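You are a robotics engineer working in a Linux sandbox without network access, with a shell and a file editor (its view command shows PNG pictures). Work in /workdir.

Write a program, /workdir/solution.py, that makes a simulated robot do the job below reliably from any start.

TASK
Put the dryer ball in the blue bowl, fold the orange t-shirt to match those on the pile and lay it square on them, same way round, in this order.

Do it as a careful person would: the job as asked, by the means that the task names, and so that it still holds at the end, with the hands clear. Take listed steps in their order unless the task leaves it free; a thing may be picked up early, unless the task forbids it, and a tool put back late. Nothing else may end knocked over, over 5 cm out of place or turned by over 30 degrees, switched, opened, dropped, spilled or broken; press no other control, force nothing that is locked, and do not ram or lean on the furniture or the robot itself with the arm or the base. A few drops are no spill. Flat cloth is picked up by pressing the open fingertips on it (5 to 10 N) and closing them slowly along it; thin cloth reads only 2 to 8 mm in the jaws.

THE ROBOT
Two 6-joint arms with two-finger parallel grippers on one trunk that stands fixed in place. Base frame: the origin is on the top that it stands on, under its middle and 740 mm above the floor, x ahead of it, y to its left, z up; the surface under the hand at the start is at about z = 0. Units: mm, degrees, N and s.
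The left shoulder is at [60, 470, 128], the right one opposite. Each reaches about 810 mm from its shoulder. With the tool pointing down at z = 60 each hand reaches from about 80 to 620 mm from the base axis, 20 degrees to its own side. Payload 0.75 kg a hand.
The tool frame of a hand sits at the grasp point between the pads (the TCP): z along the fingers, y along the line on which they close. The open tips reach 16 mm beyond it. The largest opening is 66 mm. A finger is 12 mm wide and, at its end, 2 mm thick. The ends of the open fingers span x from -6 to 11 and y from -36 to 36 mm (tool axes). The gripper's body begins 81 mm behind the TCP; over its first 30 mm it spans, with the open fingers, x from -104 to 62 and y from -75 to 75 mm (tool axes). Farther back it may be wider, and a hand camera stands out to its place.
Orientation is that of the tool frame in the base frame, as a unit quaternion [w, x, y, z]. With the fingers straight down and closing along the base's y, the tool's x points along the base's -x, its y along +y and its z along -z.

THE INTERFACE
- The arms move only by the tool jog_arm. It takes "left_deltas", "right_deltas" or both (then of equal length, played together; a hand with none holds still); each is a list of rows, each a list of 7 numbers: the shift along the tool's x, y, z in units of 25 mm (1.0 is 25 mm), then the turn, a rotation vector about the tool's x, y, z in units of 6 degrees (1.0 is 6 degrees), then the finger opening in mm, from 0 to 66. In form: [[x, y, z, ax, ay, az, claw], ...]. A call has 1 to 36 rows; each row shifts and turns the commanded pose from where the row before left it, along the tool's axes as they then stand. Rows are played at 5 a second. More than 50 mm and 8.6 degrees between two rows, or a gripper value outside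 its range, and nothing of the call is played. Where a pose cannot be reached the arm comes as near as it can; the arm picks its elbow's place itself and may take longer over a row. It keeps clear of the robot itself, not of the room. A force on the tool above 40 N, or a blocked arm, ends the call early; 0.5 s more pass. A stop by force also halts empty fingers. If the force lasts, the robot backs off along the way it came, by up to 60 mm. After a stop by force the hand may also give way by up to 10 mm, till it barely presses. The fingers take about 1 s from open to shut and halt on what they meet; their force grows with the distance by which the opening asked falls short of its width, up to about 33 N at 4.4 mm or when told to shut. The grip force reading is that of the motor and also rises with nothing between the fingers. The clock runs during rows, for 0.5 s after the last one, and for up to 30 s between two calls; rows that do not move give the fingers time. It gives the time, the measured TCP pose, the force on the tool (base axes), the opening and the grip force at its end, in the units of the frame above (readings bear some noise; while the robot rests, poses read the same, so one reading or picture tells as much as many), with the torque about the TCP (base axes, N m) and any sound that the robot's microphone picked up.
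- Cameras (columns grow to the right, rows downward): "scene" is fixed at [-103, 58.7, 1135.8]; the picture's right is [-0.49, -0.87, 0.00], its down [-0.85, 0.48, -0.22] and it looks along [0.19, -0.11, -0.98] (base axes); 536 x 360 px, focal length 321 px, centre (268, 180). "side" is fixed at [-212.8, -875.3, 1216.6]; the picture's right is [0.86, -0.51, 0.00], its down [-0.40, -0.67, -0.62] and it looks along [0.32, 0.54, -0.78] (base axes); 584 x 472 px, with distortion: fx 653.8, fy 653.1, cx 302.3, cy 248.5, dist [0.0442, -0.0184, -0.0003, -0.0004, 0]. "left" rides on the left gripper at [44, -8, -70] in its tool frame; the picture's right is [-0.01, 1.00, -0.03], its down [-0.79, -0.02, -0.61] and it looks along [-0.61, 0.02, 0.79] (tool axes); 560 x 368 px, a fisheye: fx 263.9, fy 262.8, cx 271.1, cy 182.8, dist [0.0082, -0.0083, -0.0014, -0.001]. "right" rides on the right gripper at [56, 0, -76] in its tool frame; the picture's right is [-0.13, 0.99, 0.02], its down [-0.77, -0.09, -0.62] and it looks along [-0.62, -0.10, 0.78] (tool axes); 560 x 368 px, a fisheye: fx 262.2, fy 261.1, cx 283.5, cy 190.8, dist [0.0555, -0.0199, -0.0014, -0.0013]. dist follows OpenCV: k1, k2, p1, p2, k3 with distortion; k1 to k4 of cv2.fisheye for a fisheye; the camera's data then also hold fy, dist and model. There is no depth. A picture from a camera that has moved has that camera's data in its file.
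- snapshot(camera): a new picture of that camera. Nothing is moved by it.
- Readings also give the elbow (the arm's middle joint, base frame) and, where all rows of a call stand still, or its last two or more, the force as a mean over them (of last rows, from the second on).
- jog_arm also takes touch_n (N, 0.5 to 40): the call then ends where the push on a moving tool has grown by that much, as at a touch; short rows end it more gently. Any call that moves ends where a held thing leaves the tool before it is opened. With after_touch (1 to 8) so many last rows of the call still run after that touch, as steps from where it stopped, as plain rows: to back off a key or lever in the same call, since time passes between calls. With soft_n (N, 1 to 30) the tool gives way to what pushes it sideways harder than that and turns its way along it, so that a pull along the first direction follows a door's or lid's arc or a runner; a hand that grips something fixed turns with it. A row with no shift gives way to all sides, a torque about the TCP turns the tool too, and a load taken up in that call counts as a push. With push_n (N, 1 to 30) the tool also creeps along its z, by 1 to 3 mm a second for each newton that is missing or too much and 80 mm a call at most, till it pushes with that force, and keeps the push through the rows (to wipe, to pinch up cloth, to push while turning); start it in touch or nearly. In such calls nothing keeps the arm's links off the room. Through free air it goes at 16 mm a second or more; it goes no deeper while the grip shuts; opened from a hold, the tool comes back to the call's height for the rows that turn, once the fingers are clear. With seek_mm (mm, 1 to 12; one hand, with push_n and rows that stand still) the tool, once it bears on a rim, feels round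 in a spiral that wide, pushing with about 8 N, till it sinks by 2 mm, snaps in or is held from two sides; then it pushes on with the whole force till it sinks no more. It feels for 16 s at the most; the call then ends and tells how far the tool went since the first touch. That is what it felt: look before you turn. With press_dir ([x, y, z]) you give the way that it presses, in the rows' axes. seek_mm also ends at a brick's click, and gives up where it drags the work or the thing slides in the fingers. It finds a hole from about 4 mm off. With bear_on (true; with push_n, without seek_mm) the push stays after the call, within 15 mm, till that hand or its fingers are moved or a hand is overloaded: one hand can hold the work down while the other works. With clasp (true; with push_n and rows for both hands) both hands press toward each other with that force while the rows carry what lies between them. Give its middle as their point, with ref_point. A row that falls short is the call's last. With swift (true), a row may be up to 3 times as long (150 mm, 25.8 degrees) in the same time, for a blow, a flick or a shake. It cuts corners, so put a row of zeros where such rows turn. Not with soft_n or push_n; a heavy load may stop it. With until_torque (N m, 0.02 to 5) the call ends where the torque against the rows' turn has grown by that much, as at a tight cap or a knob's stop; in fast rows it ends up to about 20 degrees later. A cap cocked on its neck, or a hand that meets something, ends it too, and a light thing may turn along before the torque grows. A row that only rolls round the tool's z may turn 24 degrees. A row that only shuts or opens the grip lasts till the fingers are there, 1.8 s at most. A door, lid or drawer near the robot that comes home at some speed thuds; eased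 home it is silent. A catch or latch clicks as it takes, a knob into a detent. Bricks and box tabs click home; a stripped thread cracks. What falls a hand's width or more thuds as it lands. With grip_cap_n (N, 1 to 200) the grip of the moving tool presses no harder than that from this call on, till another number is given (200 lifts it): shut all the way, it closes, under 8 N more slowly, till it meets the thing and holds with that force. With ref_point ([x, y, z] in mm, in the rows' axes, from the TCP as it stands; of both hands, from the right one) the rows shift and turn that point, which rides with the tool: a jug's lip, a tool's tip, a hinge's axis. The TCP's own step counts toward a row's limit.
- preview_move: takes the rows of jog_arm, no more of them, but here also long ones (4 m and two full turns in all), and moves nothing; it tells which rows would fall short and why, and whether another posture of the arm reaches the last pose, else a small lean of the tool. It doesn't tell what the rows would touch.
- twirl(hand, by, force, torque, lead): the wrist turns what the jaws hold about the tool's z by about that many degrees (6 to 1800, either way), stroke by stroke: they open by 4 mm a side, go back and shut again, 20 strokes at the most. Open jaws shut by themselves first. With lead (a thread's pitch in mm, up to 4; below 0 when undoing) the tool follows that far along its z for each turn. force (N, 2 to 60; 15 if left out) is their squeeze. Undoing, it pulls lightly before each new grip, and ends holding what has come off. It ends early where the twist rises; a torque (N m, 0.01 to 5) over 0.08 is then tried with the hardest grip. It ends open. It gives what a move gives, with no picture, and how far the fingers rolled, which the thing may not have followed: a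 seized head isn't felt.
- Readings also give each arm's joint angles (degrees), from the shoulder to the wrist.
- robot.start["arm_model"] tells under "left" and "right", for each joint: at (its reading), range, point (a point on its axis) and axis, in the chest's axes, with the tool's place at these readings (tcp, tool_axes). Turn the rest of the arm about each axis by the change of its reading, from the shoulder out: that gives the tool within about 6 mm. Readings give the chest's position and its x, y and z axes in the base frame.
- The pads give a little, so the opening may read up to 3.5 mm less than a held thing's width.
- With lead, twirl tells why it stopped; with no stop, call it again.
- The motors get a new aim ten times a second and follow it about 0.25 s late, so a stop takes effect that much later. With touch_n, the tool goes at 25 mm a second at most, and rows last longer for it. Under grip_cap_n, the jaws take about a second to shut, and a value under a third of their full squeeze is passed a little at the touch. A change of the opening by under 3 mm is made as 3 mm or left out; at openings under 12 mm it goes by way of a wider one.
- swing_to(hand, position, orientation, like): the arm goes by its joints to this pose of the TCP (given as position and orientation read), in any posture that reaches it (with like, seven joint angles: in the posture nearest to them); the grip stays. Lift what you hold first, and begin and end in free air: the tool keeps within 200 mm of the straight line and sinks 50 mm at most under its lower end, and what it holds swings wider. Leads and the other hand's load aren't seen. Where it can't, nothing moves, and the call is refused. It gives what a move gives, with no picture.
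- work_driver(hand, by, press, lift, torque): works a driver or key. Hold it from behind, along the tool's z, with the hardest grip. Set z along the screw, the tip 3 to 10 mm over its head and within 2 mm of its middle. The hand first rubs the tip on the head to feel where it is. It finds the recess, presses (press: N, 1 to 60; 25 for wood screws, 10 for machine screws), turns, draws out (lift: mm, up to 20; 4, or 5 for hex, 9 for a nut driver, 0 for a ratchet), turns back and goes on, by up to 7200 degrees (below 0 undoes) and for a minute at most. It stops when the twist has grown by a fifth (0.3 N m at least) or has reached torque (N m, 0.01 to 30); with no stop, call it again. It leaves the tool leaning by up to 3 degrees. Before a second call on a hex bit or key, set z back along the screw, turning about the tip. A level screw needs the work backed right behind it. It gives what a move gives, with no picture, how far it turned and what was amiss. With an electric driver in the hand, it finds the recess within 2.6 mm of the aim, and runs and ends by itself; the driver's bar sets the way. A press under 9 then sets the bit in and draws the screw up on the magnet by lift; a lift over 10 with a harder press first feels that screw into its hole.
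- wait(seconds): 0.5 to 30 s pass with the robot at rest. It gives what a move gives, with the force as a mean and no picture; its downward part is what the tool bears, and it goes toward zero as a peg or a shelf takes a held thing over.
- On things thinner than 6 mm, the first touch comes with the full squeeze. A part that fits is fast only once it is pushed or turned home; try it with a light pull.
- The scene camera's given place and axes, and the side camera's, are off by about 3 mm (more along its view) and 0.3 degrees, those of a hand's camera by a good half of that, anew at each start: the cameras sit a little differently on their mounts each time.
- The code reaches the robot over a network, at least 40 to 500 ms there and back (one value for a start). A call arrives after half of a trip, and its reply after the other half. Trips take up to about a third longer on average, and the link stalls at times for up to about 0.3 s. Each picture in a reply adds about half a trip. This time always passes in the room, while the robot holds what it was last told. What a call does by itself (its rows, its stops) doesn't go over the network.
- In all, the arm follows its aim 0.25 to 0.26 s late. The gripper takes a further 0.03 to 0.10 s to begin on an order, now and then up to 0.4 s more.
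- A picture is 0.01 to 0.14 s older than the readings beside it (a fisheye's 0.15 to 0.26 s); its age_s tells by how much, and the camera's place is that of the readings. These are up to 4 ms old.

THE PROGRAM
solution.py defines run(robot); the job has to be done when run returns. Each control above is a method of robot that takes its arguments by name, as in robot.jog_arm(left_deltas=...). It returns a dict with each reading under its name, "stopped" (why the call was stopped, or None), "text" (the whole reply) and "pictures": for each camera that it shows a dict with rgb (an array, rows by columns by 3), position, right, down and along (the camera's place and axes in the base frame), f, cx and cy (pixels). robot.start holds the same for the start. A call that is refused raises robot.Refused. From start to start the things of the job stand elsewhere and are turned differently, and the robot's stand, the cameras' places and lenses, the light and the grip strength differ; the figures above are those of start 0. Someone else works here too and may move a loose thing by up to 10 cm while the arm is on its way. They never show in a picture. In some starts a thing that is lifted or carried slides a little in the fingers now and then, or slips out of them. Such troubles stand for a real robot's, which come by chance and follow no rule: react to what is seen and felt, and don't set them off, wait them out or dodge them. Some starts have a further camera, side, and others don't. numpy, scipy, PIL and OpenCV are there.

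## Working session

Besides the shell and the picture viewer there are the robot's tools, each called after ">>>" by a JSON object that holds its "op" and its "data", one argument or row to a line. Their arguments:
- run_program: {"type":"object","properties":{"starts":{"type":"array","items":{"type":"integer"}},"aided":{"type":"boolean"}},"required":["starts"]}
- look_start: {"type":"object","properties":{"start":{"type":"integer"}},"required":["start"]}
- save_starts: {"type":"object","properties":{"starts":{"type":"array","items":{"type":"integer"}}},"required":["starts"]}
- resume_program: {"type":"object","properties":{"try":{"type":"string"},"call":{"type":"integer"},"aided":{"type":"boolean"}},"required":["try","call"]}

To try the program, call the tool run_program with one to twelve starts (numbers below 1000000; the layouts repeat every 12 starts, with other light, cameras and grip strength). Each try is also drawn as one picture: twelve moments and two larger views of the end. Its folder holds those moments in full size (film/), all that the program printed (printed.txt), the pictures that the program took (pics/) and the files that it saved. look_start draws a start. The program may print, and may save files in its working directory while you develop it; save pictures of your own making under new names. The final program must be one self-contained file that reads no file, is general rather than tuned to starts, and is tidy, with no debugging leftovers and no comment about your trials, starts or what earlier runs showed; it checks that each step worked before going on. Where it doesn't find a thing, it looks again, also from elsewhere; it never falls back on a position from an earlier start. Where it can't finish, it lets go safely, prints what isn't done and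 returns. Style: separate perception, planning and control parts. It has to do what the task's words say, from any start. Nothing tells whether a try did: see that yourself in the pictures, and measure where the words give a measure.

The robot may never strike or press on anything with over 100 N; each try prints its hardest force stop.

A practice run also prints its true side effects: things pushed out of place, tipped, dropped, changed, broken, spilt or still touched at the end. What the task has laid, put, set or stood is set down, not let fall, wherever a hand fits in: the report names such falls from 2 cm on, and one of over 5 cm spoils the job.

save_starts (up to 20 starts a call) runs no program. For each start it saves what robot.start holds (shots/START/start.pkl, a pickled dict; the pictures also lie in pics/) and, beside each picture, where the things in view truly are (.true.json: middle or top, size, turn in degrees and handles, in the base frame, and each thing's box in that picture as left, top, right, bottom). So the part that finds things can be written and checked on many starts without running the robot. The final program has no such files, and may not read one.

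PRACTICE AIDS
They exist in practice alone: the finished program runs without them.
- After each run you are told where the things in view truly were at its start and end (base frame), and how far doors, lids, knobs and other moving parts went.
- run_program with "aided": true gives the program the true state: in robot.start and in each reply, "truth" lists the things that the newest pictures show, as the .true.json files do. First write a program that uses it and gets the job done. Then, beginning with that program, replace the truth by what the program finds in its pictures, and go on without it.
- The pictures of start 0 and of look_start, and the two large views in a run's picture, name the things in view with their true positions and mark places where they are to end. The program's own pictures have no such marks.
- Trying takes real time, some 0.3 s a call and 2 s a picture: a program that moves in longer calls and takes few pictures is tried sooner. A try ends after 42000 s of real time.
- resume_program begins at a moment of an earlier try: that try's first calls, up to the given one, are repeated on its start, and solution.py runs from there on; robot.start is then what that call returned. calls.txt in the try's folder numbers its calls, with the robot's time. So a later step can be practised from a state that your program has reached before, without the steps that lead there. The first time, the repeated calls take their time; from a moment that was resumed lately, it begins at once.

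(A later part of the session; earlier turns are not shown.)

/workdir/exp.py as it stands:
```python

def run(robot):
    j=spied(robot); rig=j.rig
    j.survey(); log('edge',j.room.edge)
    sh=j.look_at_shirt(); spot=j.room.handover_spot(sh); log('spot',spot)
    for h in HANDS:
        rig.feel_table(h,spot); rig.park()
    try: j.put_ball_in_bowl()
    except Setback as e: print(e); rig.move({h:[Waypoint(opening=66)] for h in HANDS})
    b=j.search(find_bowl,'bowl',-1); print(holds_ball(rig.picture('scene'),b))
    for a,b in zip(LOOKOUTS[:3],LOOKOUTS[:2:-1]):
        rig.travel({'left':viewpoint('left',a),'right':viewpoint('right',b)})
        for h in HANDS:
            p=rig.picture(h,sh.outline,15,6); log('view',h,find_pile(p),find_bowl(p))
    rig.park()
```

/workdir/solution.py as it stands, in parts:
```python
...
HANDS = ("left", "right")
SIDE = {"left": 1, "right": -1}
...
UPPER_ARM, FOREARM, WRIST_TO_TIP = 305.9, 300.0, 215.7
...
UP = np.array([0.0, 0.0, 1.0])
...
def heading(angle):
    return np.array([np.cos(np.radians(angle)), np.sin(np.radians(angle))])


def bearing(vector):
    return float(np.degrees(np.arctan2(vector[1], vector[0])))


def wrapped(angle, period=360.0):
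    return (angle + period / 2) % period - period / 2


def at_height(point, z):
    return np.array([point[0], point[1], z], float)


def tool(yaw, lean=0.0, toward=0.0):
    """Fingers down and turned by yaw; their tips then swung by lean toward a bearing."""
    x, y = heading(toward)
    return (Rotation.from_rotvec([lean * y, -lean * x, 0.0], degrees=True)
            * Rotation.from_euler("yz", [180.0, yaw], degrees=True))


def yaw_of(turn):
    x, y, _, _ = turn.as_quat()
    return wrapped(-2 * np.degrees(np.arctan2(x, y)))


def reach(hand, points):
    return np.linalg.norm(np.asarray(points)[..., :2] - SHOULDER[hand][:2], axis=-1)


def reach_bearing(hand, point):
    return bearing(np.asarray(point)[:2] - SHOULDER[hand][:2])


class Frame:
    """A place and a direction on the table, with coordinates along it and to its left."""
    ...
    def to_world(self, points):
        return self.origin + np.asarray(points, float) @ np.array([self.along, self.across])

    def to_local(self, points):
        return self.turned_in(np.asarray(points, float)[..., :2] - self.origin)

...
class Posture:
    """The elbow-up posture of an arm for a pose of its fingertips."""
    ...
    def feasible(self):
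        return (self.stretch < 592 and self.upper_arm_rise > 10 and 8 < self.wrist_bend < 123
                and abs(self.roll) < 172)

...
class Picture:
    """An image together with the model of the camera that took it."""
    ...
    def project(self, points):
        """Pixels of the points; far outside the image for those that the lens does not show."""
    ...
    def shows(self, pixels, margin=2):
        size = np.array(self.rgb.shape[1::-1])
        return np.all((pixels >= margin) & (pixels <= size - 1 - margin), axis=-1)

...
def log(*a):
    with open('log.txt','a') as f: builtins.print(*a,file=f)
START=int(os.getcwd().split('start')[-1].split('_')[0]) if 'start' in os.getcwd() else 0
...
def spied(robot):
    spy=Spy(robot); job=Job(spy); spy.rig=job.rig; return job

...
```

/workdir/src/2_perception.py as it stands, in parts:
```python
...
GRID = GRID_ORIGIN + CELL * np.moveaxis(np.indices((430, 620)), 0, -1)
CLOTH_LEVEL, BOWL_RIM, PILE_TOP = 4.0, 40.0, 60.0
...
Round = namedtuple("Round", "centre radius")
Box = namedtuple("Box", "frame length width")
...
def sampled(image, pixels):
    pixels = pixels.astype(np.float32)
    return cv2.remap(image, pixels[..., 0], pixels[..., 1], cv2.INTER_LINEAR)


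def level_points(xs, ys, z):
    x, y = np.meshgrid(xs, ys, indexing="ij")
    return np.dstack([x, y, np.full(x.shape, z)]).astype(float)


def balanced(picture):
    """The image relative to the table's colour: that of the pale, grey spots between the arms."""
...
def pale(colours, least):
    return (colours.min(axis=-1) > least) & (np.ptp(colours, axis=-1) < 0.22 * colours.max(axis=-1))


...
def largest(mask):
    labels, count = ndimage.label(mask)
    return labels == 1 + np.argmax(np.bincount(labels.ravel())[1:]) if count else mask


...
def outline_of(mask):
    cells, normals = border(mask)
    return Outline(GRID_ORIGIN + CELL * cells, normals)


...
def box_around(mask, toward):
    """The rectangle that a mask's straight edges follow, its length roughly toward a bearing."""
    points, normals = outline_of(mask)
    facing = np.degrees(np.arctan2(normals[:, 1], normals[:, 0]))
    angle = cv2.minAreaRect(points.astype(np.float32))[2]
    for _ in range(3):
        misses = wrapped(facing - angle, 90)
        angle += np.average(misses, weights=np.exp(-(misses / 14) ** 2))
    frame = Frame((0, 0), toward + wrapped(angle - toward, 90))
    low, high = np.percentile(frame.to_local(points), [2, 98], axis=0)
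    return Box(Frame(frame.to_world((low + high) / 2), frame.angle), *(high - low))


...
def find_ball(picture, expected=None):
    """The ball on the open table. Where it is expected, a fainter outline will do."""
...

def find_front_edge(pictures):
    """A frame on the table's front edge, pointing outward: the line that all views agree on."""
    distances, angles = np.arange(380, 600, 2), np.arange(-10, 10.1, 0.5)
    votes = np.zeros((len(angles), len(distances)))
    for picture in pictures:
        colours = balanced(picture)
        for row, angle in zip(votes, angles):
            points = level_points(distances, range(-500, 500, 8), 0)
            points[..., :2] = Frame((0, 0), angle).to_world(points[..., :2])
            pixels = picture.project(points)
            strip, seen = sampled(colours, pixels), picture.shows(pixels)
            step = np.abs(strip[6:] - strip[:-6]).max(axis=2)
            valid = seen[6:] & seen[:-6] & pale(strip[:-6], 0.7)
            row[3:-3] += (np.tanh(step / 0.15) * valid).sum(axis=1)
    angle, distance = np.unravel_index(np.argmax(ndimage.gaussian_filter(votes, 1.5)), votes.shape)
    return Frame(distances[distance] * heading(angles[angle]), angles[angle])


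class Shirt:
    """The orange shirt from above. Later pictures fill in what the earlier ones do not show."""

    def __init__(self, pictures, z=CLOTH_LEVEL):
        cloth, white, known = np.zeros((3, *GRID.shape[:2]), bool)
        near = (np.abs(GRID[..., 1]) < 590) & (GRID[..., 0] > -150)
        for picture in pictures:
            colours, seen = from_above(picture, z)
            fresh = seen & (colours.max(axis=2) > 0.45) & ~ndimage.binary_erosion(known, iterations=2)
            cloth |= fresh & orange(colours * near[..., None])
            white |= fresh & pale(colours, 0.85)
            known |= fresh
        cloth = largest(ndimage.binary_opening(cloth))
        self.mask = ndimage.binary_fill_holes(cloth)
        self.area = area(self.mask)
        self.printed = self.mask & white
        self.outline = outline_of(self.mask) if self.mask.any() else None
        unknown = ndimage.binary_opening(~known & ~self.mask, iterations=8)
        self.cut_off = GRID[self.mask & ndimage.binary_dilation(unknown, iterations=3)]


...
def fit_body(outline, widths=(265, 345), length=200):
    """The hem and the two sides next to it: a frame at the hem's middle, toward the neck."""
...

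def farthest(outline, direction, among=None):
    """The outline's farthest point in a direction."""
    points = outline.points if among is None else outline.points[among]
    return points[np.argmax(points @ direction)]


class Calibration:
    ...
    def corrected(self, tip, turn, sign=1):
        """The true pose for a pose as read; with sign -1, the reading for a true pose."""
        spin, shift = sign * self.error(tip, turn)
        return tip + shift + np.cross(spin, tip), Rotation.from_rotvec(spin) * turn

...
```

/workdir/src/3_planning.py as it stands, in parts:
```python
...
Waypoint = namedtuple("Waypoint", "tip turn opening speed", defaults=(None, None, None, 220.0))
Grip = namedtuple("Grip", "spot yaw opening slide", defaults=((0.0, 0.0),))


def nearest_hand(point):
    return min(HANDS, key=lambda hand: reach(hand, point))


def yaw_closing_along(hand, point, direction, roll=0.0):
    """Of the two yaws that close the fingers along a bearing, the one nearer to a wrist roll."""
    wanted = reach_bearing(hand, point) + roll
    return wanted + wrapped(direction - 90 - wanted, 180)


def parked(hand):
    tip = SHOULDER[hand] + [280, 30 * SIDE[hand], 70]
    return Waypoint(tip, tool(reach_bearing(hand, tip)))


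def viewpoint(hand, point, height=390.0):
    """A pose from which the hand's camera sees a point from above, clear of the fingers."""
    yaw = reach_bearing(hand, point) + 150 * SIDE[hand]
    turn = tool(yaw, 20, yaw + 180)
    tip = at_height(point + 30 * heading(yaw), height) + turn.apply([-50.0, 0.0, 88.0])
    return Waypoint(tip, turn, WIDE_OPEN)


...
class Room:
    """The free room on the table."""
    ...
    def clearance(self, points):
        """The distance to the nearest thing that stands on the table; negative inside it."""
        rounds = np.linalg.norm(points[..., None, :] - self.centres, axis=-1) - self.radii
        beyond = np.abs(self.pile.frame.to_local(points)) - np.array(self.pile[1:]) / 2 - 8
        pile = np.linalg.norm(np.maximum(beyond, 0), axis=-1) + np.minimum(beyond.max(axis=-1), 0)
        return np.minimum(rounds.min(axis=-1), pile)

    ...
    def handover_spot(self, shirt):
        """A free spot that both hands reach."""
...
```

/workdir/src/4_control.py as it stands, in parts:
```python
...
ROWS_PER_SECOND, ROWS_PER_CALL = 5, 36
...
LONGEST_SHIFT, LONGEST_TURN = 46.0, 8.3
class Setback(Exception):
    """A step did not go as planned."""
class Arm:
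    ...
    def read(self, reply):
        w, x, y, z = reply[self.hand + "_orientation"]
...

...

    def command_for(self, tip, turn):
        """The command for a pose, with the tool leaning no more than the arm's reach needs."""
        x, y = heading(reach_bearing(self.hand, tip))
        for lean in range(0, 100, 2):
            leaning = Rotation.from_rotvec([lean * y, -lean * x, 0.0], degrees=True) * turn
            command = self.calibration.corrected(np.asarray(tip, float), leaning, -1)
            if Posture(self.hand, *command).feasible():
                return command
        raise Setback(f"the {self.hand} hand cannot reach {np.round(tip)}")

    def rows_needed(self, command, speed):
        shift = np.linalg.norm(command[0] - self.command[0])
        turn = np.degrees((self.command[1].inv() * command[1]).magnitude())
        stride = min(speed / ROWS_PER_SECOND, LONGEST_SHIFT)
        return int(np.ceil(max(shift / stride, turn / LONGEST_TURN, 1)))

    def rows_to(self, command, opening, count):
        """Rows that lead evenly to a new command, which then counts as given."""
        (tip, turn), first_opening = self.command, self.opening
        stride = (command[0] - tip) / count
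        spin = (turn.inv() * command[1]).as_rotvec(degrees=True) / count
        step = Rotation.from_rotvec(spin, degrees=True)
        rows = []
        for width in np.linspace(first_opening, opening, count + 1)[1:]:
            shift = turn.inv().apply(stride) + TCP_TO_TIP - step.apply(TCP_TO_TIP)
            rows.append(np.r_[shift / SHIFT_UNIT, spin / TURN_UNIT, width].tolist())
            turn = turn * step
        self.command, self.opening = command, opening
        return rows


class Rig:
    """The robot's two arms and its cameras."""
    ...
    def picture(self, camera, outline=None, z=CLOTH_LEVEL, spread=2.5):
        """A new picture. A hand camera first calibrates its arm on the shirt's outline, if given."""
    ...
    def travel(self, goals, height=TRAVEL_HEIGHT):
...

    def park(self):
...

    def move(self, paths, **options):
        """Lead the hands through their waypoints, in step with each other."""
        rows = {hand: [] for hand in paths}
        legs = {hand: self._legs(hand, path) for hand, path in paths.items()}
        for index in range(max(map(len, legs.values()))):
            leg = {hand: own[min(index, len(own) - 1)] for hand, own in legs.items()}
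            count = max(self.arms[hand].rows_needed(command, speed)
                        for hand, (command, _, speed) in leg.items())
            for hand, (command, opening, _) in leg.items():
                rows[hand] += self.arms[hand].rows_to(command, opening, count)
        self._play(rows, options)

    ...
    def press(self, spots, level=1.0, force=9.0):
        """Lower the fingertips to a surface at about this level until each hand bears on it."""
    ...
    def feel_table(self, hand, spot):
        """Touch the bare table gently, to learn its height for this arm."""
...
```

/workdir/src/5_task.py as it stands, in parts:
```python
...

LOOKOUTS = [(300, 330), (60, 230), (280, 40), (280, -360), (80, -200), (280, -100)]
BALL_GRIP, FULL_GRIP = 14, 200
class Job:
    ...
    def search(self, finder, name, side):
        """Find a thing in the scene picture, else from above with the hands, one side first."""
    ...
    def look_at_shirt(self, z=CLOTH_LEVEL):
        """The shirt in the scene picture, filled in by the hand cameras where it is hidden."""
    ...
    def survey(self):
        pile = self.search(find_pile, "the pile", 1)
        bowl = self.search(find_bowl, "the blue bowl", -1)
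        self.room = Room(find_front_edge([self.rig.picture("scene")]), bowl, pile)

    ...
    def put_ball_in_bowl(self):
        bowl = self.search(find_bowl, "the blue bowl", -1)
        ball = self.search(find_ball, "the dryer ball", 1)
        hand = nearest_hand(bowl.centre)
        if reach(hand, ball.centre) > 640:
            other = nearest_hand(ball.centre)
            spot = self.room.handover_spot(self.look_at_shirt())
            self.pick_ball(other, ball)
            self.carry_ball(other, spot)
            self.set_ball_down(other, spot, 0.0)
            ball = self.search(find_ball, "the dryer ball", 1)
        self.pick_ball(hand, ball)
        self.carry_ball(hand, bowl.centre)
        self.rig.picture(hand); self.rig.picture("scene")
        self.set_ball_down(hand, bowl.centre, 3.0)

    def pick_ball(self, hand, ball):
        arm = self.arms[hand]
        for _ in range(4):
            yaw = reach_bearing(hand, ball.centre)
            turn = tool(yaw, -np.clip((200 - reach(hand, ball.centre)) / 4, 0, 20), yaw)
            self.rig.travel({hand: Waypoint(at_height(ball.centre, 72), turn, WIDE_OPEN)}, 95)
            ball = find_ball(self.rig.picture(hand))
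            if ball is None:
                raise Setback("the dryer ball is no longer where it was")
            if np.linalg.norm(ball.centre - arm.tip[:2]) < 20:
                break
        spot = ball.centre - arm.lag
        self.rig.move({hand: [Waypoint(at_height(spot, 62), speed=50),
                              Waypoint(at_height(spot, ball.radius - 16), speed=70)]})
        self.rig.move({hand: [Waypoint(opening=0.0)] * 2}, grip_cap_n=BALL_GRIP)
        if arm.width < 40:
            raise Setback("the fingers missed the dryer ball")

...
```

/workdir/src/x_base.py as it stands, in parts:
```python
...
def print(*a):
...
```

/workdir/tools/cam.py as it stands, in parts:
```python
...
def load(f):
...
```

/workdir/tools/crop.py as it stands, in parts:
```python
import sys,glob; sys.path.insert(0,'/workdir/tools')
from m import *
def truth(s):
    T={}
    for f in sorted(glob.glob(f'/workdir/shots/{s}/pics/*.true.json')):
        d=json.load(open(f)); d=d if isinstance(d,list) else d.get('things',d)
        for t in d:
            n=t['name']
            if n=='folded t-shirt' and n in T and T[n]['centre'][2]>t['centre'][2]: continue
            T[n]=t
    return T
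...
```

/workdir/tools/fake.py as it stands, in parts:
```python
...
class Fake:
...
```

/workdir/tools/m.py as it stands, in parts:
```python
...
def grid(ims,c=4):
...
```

View /workdir/v/a.png

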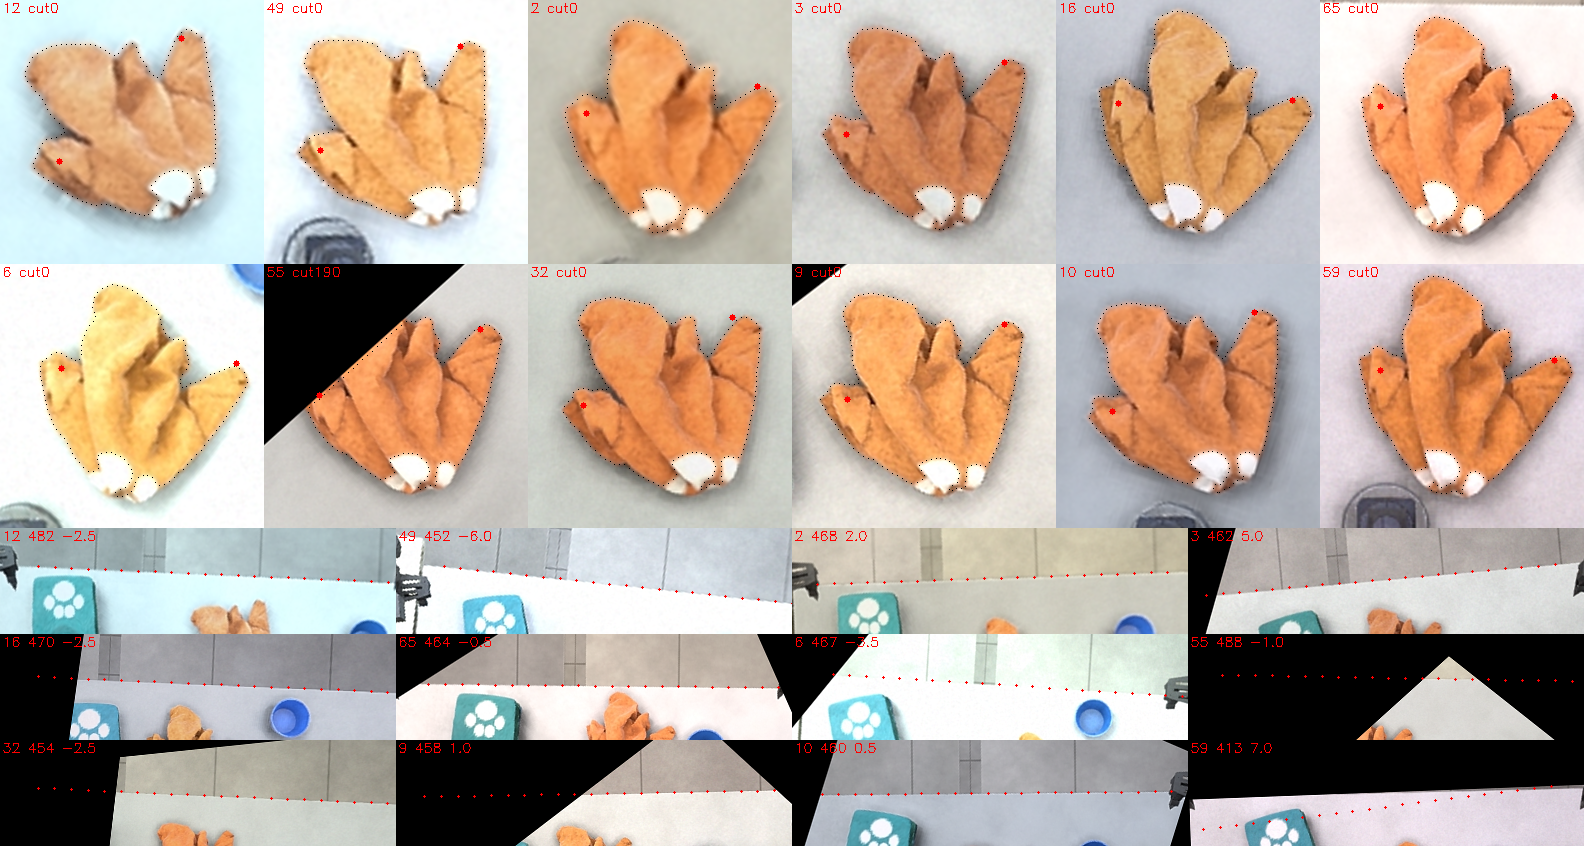

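```bash
cd /workdir && python - <<'E'
s=open('src/2_perception.py').read()
a=s.index('def find_front_edge'); b=s.index('class Shirt')
s=s[:a]+'''def find_front_edge(picture):
    """A frame on the table's front edge, pointing outward."""
    colours = balanced(picture)
    distances, angles = np.arange(380, 600, 2), np.arange(-10, 10.1, 0.5)
    votes = np.zeros((len(angles), len(distances)))
    for row, angle in zip(votes, angles):
        points = level_points(distances, range(-500, 500, 8), 0)
        points[..., :2] = Frame((0, 0), angle).to_world(points[..., :2])
        pixels = picture.project(points)
        strip, seen = sampled(colours, pixels), picture.shows(pixels)
        step = np.abs(strip[6:] - strip[:-6]).max(axis=2)
        valid = seen[6:] & seen[:-6] & pale(strip[:-6], 0.7)
        row[3:-3] = (np.tanh(step / 0.1) * valid).sum(axis=1) / (valid.sum(axis=1) + 30)
    votes = ndimage.gaussian_filter(votes, 1.0)
    angle, distance = np.unravel_index(np.argmax(votes), votes.shape)
    edge = Frame(distances[distance] * heading(angles[angle]), angles[angle])
    log("   edge", round(votes.max(), 2))
    return edge if votes.max() > 0.35 else None


'''+s[b:]
s=s.replace('''def farthest(''','''def find_sleeves(outline):
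    """Frames at the two cuffs of a heap, pointing out of the sleeves.

    A dropped shirt fans out between two straight flanks, and each of them ends in a sleeve.
    """
    def flank_length(angle):
        out = outline.points @ heading(angle)
        return np.sum((out > out.max() - 12) & (outline.normals @ heading(angle) > 0.9))

    lengths = {angle: flank_length(angle) for angle in range(0, 360, 4)}
    flanks = max(((angle, (angle + spread) % 360) for angle in lengths for spread in range(96, 144, 4)),
                 key=lambda pair: lengths[pair[0]] * lengths[pair[1]])
    cuffs = []
    for angle, sign in zip(flanks, (1, -1)):
        frame = Frame((0, 0), angle - 90 * sign)
        along, out = (frame.to_local(outline.points) * [1, sign]).T
        end = along[out > out.max() - 32].max()
        cuffs.append(Frame(frame.point(end, sign * (out.max() - 23)), frame.angle))
    return cuffs


def farthest(''')
s=s.replace("    frame = Frame((0, 0), toward + wrapped(angle - toward, 90))\n","    frame = Frame((0, 0), toward + wrapped(angle - toward, 90))\n")
open('src/2_perception.py','w').write(s)

s=open('src/3_planning.py').read()
s=s.replace('''Grip = namedtuple("Grip", "spot yaw opening slide", defaults=((0.0, 0.0),))
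''','''Grip = namedtuple("Grip", "spot turn opening slide", defaults=((0.0, 0.0),))

# Half of a spread t-shirt's outline, from the middle of its hem to the middle of its neck.
SHIRT_SHAPE = np.array([(0, 0), (0, 160), (245, 160), (245, 190), (315, 235), (385, 135), (420, 60),
                        (410, 0)], float)
''')
s=s.replace('''def parked(''','''def within_reach(hand, tip, turn, spare=0.0):
    """The turn, leaned outward no more than the arm needs to reach the tip; None if it can't."""
    x, y = heading(reach_bearing(hand, tip))
    for lean in range(0, 100, 2):
        leaning = Rotation.from_rotvec([lean * y, -lean * x, 0.0], degrees=True) * turn
        if Posture(hand, tip + spare * np.array([x, y, 0.0]), leaning).feasible():
            return leaning
    return None


def share_out(things, places):
    """Give one of two things to each hand, so that the arms do not cross."""
    def effort(hands):
        return sum(reach(hand, place) ** 2 for hand, place in zip(hands, places))
    return dict(zip(min((HANDS, HANDS[::-1]), key=effort), things))


def parked(''')
s=s.rstrip()+'''

    def lane(self, x):
        """The free stretch across the table, as its lowest and highest y, at a distance ahead."""
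        ys = np.arange(-300.0, 301.0, 4.0)
        points = level_points(x + np.arange(-50, 51, 25), ys, 0)[..., :2]
        free = ys[largest(self.clearance(points).min(axis=0) > 10)]
        return free[0], free[-1]

    def folding_place(self):
        """Where the spread shirt fits best across the table: a frame from its hem to its neck."""
        half = np.concatenate([np.linspace(a, b, 5) for a, b in zip(SHIRT_SHAPE, SHIRT_SHAPE[1:])])
        shape = np.concatenate([half, half * [1, -1]])
        body, top = shape[:, 0] < 245, shape[:, 0] > 350
        margins, weights = np.where(top, 12, 24), np.where(top, 0.3, 1.0)

        def cost(frame):
            points = frame.to_world(shape)
            crowding = weights @ np.maximum(margins - self.clearance(points), 0) ** 2
            overhang = np.where(body, 1.0, 0.15) @ np.maximum(self.overhang(points) + 25, 0) ** 2
            askew = 1.5 * (frame.angle - 90) ** 2 + 0.1 * frame.point(185, 0)[1] ** 2
            return crowding + overhang + askew

        return min((Frame((x, y), angle) for x in range(190, 340, 6) for y in range(-270, -100, 6)
                    for angle in range(74, 107, 2)), key=cost)


def sleeve_grips(shirt):
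    cuffs = find_sleeves(shirt.outline)
    grips = {}
    for hand, cuff in share_out(cuffs, [cuff.origin for cuff in cuffs]).items():
        spot = cuff.to_world((-28, 0))
        grips[hand] = Grip(spot, tool(yaw_closing_along(hand, spot, cuff.angle + 90, -50)), 50.0)
    return grips


def stretch_paths(grips, room):
    """Hold the shirt up by its sleeves, then draw it on to the table toward the robot."""
    low, high = room.lane(150)
    middle = np.clip((max(low, room.lane(340)[0]) + min(high, room.lane(340)[1])) / 2, -60, 60)
    centre = np.mean([grip.spot for grip in grips.values()], axis=0)
    paths = {}
    for hand, grip in grips.items():
        wide = middle + 215 * SIDE[hand]
        end = np.clip(wide, low + 25, high - 25)
        yaw = yaw_of(grip.turn)
        turn = tool(yaw + np.clip(wrapped(-90 - yaw), -35, 35), 20, -70 * SIDE[hand])
        paths[hand] = [Waypoint(at_height(centre + 1.2 * (grip.spot - centre), 150))]
        paths[hand] += [Waypoint(np.array(tip, float), turn) for tip in (
            (330, wide, 340), (440, wide, 320), (380, wide, 180), (230, (wide + end) / 2, 105),
            (160, end, 65), (150, end, 15))]
    return paths


def hem_grips(shirt, body):
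    frame, spots = body.frame, []
    near_hem = frame.to_local(shirt.outline.points)[:, 0] < 80
    for side in (1, -1):
        corner = farthest(shirt.outline, side * frame.across - frame.along, near_hem)
        spots.append(corner + 11 * frame.along - 17 * side * frame.across)
    return {hand: Grip(spot, tool(yaw_closing_along(hand, spot, frame.angle)), 34.0)
            for hand, spot in share_out(spots, spots).items()}


def spread_paths(grips, body, face_up, place, stride=45):
    """Lift the shirt by its hem and turn it; then swing its neck out and lay it face down."""
    left, right = (grips[hand].spot for hand in HANDS)
    half = np.linalg.norm(left - right) / 2
    left_side = np.sign((left - right) @ body.frame.across) * (-1 if face_up else 1)
    first, last = (wrapped(bearing(line) - 90) for line in (left - right, left_side * place.across))
    across = {hand: half * left_side * SIDE[hand] for hand in HANDS}
    turns = {hand: tool(yaw_of(grips[hand].turn) + last - first) for hand in HANDS}

    for farthest_out in range(400, 200, -10):
        stretched = {hand: within_reach(hand, place.point(farthest_out, across[hand], 445),
                                        turns[hand], spare=22) for hand in HANDS}
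        if None not in stretched.values():
            break
    lift, lay = {}, {}
    for hand in HANDS:
        def held(centre, share, z):
            frame = Frame(centre, first + share * (last - first))
            return Waypoint(frame.point(0, half * SIDE[hand], z),
                            tool(yaw_of(grips[hand].turn) + share * (last - first)))

        def laid(along, z, turn, speed=230.0):
            return Waypoint(place.point(along, across[hand], z), turn, speed=speed)

        pivot = place.point(farthest_out - 3 * stride, 0)
        lift[hand] = [held((left + right) / 2 + 25 * body.frame.along, 0, 200),
                      *(held(pivot, share, 480) for share in (0, 1 / 3, 2 / 3, 1)),
                      laid(farthest_out - 3 * stride, 445, stretched[hand], 60)]
        lay[hand] = [laid(farthest_out, 445, stretched[hand], 5.1 * stride),
                     laid(farthest_out, 445 - 2 * stride, stretched[hand], 5.1 * stride),
                     laid(min(farthest_out, 310), 250, turns[hand]), laid(190, 130, turns[hand]),
                     laid(28, 35, turns[hand]), laid(20, 12, turns[hand])]
    return lift, lay


def turn_over(start, end, height, turn, tilt=0.0):
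    """An arch from start to end, on which the fingertips swing round to point back."""
    x, y = heading(bearing(start - end))
    path = []
    for angle in range(30, 181, 30):
        cos, sin = heading(angle)
        swing = Rotation.from_rotvec(tilt * np.clip((angle - 30) / 130, 0, 1) * np.array([y, -x, 0]),
                                     degrees=True)
        path.append(Waypoint(start + (end - start) * (1 - cos) / 2 + height * sin * UP,
                             swing * turn, speed=130))
    return path


def edge_grip(hand, edge, outward, depth, beyond, lean=0.0, roll=0.0):
    """One finger stays on the cloth, depth inside an edge; the other sweeps the edge up to it."""
    spot = edge[:2] + outward * (beyond - depth) / 2
    yaw = yaw_closing_along(hand, spot, bearing(outward), roll)
    return Grip(spot, tool(yaw, lean, yaw), depth + beyond, -outward * (depth + beyond) / 2)


def side_fold(shirt, frame, side, width, room):
    """Grips at the hem and the sleeve of one side, and the paths that fold that side in."""
    along, out = (frame.to_local(shirt.outline.points) * [1, side]).T
    usable = (along > 220) & (room.clearance(shirt.outline.points) > 12)
    cuff = np.argmax(np.where(usable, out - 0.1 * np.abs(along - 310), 0))
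    overhang = max(room.overhang(shirt.outline.points[cuff]) + 14, 0)
    holds = [(30, out[np.abs(along - 30) < 10].max(), 20, 10, 14),
             (along[cuff] - 4, out[cuff] - overhang, 30, 6, 18)]
    grips, paths = {}, {}
    for hand, (at, edge, depth, beyond, z) in share_out(
            holds, [frame.point(hold[0], 0) for hold in holds]).items():
        grips[hand] = edge_grip(hand, frame.point(at, side * edge), side * frame.across, depth, beyond)
        flap = edge - depth - width / 2
        paths[hand] = turn_over(frame.point(at, side * (width / 2 + flap), 4),
                                frame.point(at, side * (width / 2 - flap), z),
                                0.85 * flap, grips[hand].turn, tilt=50)
    return grips, paths


def half_fold(shirt, strip, length, at=14, rise=0.75):
    """Grips at the hem end of the strip, and the paths that lay it over toward the collar."""
    frame = Frame(strip.frame.point(-strip.length / 2, 0), strip.frame.angle)
    along, across = frame.to_local(shirt.outline.points).T
    crease = along.max() - length + 12
    grips, paths = {}, {}
    for hand in HANDS:
        side = SIDE[hand]
        edge = (side * across[np.abs(along - at - 6) < 10]).max()
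        point = frame.point(at, side * edge)
        lean = np.clip(np.degrees(np.arcsin((reach(hand, point) - 572) / WRIST_TO_TIP)), 25, 42)
        grips[hand] = edge_grip(hand, point, side * frame.across, 22, 10, lean)
        paths[hand] = turn_over(frame.point(at, side * (edge - 22), 4),
                                frame.point(2 * crease - at, side * (edge - 22), 28),
                                rise * (crease - at), grips[hand].turn)
    return grips, paths


def stacking(hand, parcel, pile, depth=24, tilt=35):
    """A grip on the fold of the parcel, which lies face down, and its path on to the pile."""
    grip = edge_grip(hand, parcel.frame.point(-parcel.length / 2, 0), -parcel.frame.along, depth, 12,
                     roll=80)
    yaw = yaw_of(grip.turn) + wrapped(pile.frame.angle - parcel.frame.angle)
    frame = Frame(pile.frame.point(-parcel.length / 2, 0), pile.frame.angle)
    hang = parcel.length - depth / 2
    high = PILE_TOP + hang + 30
    path = [Waypoint(parcel.frame.point(40 - parcel.length / 2, 0, 120), speed=130),
            Waypoint(parcel.frame.point(0, 0, high), speed=130),
            Waypoint(frame.point(-30, 0, high), tool(yaw), speed=130)]
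    for along, z, share in ((-0.14, 0.97, 0), (0.3, 0.75, 0.3), (0.65, 0.42, 0.7), (0.93, 0.17, 1),
                            (1, 0.07, 1)):
        path.append(Waypoint(frame.point(along * hang, 0, PILE_TOP + z * hang),
                             tool(yaw, tilt * share, frame.angle + 180), speed=110))
    return grip, path


'''
open('src/3_planning.py','w').write(s)

s=open('src/4_control.py').read()
a=s.index('    def command_for'); b=s.index('    def rows_to')
s=s[:a]+'''    def command_for(self, tip, turn):
        for spare in (0, 4, 8, 12, 16, 20):
            leaning = within_reach(self.hand, tip, turn, spare)
            if leaning is not None:
                command = self.calibration.corrected(tip, leaning, -1)
                if Posture(self.hand, *command).feasible():
                    return command
        raise Setback(f"the {self.hand} hand cannot reach {np.round(tip)}")

    def rows_needed(self, command, speed, swift):
        shift = np.linalg.norm(command[0] - self.command[0])
        turn = np.degrees((self.command[1].inv() * command[1]).magnitude())
        fewest = max(shift / LONGEST_SHIFT, turn / LONGEST_TURN) / (2 if swift else 1)
        return int(np.ceil(max(shift * ROWS_PER_SECOND / speed, fewest, 1)))

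'''+s[b:]
s=s.replace("rows_needed(command, speed)\n","rows_needed(command, speed, options.get(\"swift\"))\n")
s=s.rstrip()+'''

    def pinch(self, grips, level=1.0):
        """Press the open fingertips on the cloth and close them slowly along it."""
        self.press({hand: grip.spot for hand, grip in grips.items()}, level)
        self.move({hand: [Waypoint(self.arms[hand].goal.tip + share * at_height(grip.slide, 0),
                                   opening=(1 - share) * grip.opening)
                          for share in (0.25, 0.5, 0.75, 1, 1, 1)] for hand, grip in grips.items()})

    def let_go(self, hands, opening=28.0):
        """Open the fingers and draw them out backward."""
        self.move({hand: [Waypoint(opening=opening)] for hand in hands})
        goals = {hand: self.arms[hand].goal for hand in hands}
        self.move({hand: [Waypoint(goal.tip - 35 * goal.turn.apply(UP) + 8 * UP, speed=100)]
                   for hand, goal in goals.items()})


'''
open('src/4_control.py','w').write(s)

s=open('src/5_task.py').read()
s=s.replace('''self.room = Room(find_front_edge([self.rig.picture("scene")]), bowl, pile)''','''self.room = Room(self.search(find_front_edge, "the table's edge", -1), bowl, pile)''')
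s=s.replace("if reach(hand, ball.centre) > 640:","if reach(hand, ball.centre) > 540 and nearest_hand(ball.centre) != hand:")
s=s.replace('''            ball = self.search(find_ball, "the dryer ball", 1)
        self.pick_ball''','''            ball = self.search(lambda picture: find_ball(picture, spot), "the dryer ball", 1)
        self.pick_ball''').replace("ball = find_ball(self.rig.picture(hand))","ball = find_ball(self.rig.picture(hand), ball.centre)").replace('''        self.rig.picture(hand); self.rig.picture("scene")
''','')
s=s.replace("LOOKOUTS = [(300, 330), (60, 230), (280, 40), (280, -360), (80, -200), (280, -100)]","LOOKOUTS = [(290, 330), (120, 200), (300, 60), (300, -360), (120, -200), (300, -60)]")
s=s.rstrip()+'''

    # ---- the shirt -------------------------------------------------------------------

    def take(self, shirt, grips, z=CLOTH_LEVEL, spread=2.5):
        self.rig.travel({hand: Waypoint(at_height(grip.spot, z + 32), grip.turn, grip.opening)
                         for hand, grip in grips.items()})
        for hand in grips:
            self.rig.picture(hand, shirt.outline, z, spread)
        self.rig.pinch(grips)

    def handle(self, shirt, grips, paths, z=CLOTH_LEVEL, spread=2.5):
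        self.take(shirt, grips, z, spread)
        self.rig.move(paths)
        self.rig.picture("side")
        self.rig.let_go(grips)
        return self.look_at_shirt()

'''
open('src/5_task.py','w').write(s)
open('exp.py','w').write('''
def run(robot):
    j=spied(robot); rig=j.rig; k=START%12
    j.survey(); spot=j.room.handover_spot(j.look_at_shirt())
    for h in HANDS:
        rig.feel_table(h,spot); rig.park()
    j.put_ball_in_bowl()
    room=j.room; sh=j.look_at_shirt()
    g=sleeve_grips(sh); sh=j.handle(sh,g,stretch_paths(g,room),20,8)
    b=fit_body(sh.outline); place=room.folding_place(); log(b,place)
    g=hem_grips(sh,b); swift=k%2==1; lift,lay=spread_paths(g,b,True,place,65 if swift else 45)
    j.take(sh,g); rig.move(lift); rig.move(lay,swift=swift); rig.let_go(g); sh=j.look_at_shirt()
    b=fit_body(sh.outline); log(b,b.frame.to_local(sh.outline.points).max(0),b.frame.to_local(sh.outline.points).min(0))
    for side in (1,-1): sh=j.handle(sh,*side_fold(sh,b.frame,side,182,room))
    strip=box_around(sh.mask,b.frame.angle); log('strip',strip)
    sh=j.handle(sh,*half_fold(sh,strip,222,rise=[0.75,0.55][k//2%2]),8,4)
    sh=j.look_at_shirt(14); parcel=box_around(sh.mask,b.frame.angle); log('parcel',parcel); rig.picture('side')
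    pile=j.search(find_pile,'pile',1)
    g,path=stacking('left',parcel,pile,depth=[22,32,45][k//4])
    j.take(sh,{'left':g},16,4); rig.move({'left':path[:3]}); rig.picture('side'); rig.move({'left':path[3:]}); rig.let_go(['left'],40)
    sh=j.look_at_shirt(75); log('final',box_around(sh.mask,pile.frame.angle)); rig.picture('side')
    rig.travel({'left':viewpoint('left',pile.frame.origin)}); rig.picture('left'); rig.park()
''')
E
./mk; cat > /tmp/t/pl.py <<'E'
import sys; sys.path[:0]=['/workdir','/workdir/tools']
from crop import *
from fake import Fake
import solution as S, time
S.log=lambda *a:0
EDGE=[(480,-2.5),(452,-6),(468,2),(462,5),(470,-2.5),(468,0),(472,-3.5),(490,-1),(456,-2.5),(458,1),(460,.5),(462,1)]
class Sh:
    def __init__(s,F,poly):
        m=np.zeros(S.GRID.shape[:2],np.uint8); cv2.fillPoly(m,[np.int32((F.to_world(poly)-S.GRID_ORIGIN)/2)[:,::-1]],1); s.mask=m>0; s.outline=S.outline_of(s.mask)
FULL=np.r_[S.SHIRT_SHAPE,S.SHIRT_SHAPE[::-1]*[1,-1]]; rect=lambda a,b,w:np.array([(a,w),(b,w),(b,-w),(a,-w)],float)
ims=[]
for d in sorted(glob.glob('/workdir/runs/010_*'),key=lambda d:int(d.split('start')[-1])%12):
    s=int(d.split('start')[-1]); k=s%12; T=truth(s); f=sorted(glob.glob(d+'/pics/*scene.png'))[1]; P=S.Picture(load(f))
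    room=S.Room(S.Frame((EDGE[k][0],0),EDGE[k][1]),S.Round(np.array(T['enamel bowl']['centre'][:2]),60),S.Box(S.Frame(T['folded t-shirt']['centre'],T['folded t-shirt']['yaw']-90),214,177))
    rig=S.Rig(Fake(s,[])); rig.park(); out=[]
    def go(name,g,*ps):
        try:
            rig.travel({h:S.Waypoint(S.at_height(x.spot,3),x.turn,x.opening) for h,x in g.items()}); L=lambda:[int(np.degrees(np.arccos(min(1,-rig.arms[h].command[1].as_matrix()[2,2])))) for h in S.HANDS]; a=L()
            for p in ps: rig.move(p)
            out.append(f'{name}{a}{L()}'.replace(' ','')); rig.let_go(g); rig.park()
        except S.Setback as e: out.append(f'{name} FAIL {e}')
    sh=S.Shirt([P]+([S.Picture(load(d+'/pics/012_left.png'))] if s==55 else [])); g=S.sleeve_grips(sh); go('s1',g,S.stretch_paths(g,room))
    t=time.time(); pl=room.folding_place(); t=time.time()-t
    im=top(load(f),0,-50,520,-380,380,2.9,False)[:196,:262].copy(); px=lambda q:(int((380-q[1])/2.9),int((520-q[0])/2.9))
    cv2.polylines(im,[np.int32([px(q) for q in pl.to_world(FULL)])],1,(0,0,255))
    for h,x in g.items(): e=x.turn.apply([0,25,0])[:2]; cv2.line(im,px(x.spot+e),px(x.spot-e),(255,0,0),2); cv2.circle(im,px(S.stretch_paths(g,room)[h][-1].tip),3,(0,0,0),-1)
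    ims.append(im)
    sh=Sh(S.Frame((400,0),180),rect(0,290,157)); b=S.fit_body(sh.outline); g=S.hem_grips(sh,b); lift,lay=S.spread_paths(g,b,True,pl); go('s2',g,lift,lay)
    sh=Sh(pl,FULL)
    for side in(1,-1): go('f',*S.side_fold(sh,pl,side,182,room))
    sh=Sh(pl,rect(0,415,92)); go('h',*S.half_fold(sh,S.box_around(sh.mask,90),222))
    sh=Sh(pl,rect(193,415,92)); g,p=S.stacking('left',S.box_around(sh.mask,90),room.pile); go('t',{'left':g},{'left':p})
    print(k,pl,round(pl.to_local(lay['left'][0].tip)[0]),*out)
print(t); cv2.imwrite('/workdir/v/a.png',grid(ims,6))
E
cd /tmp/t; python pl.py
```

```text
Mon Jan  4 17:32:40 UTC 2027
0 F([ 244. -174.],92.0) 330 s1[0,0][20,19] s2[0,0][14,0] f[0,0][50,49] f[0,0][49,49] h[24,25][24,46] t[0,0][34,0]/workdir/solution.py:765: RuntimeWarning: invalid value encountered in arcsin
  lean = np.clip(np.degrees(np.arcsin((reach(hand, point) - 572) / WRIST_TO_TIP)), 25, 42)
Traceback (most recent call last):
  File "/tmp/t/pl.py", line 31, in <module>
    sh=Sh(pl,rect(0,415,92)); go('h',*S.half_fold(sh,S.box_around(sh.mask,90),222))
                                      ~~~~~~~~~~~^^^^^^^^^^^^^^^^^^^^^^^^^^^^^^^^^
  File "/workdir/solution.py", line 766, in half_fold
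    grips[hand] = edge_grip(hand, point, side * frame.across, 22, 10, lean)
                  ~~~~~~~~~^^^^^^^^^^^^^^^^^^^^^^^^^^^^^^^^^^^^^^^^^^^^^^^^
  File "/workdir/solution.py", line 733, in edge_grip
    return Grip(spot, tool(yaw, lean, yaw), depth + beyond, -outward * (depth + beyond) / 2)
                      ~~~~^^^^^^^^^^^^^^^^
  File "/workdir/solution.py", line 50, in tool
    return (Rotation.from_rotvec([lean * y, -lean * x, 0.0], degrees=True)
            ~~~~~~~~~~~~~~~~~~~~~~~~~~~~~~~~~~~~~~~~~~~~~~~~~~~~~~~~~~~~~~
  File "scipy/spatial/transform/_rotation.pyx", line 2692, in scipy.spatial.transform._rotation.Rotation.__mul__
  File "scipy/spatial/transform/_rotation.pyx", line 870, in scipy.spatial.transform._rotation.Rotation.__init__
ValueError: Found zero norm quaternions in `quat`.
```

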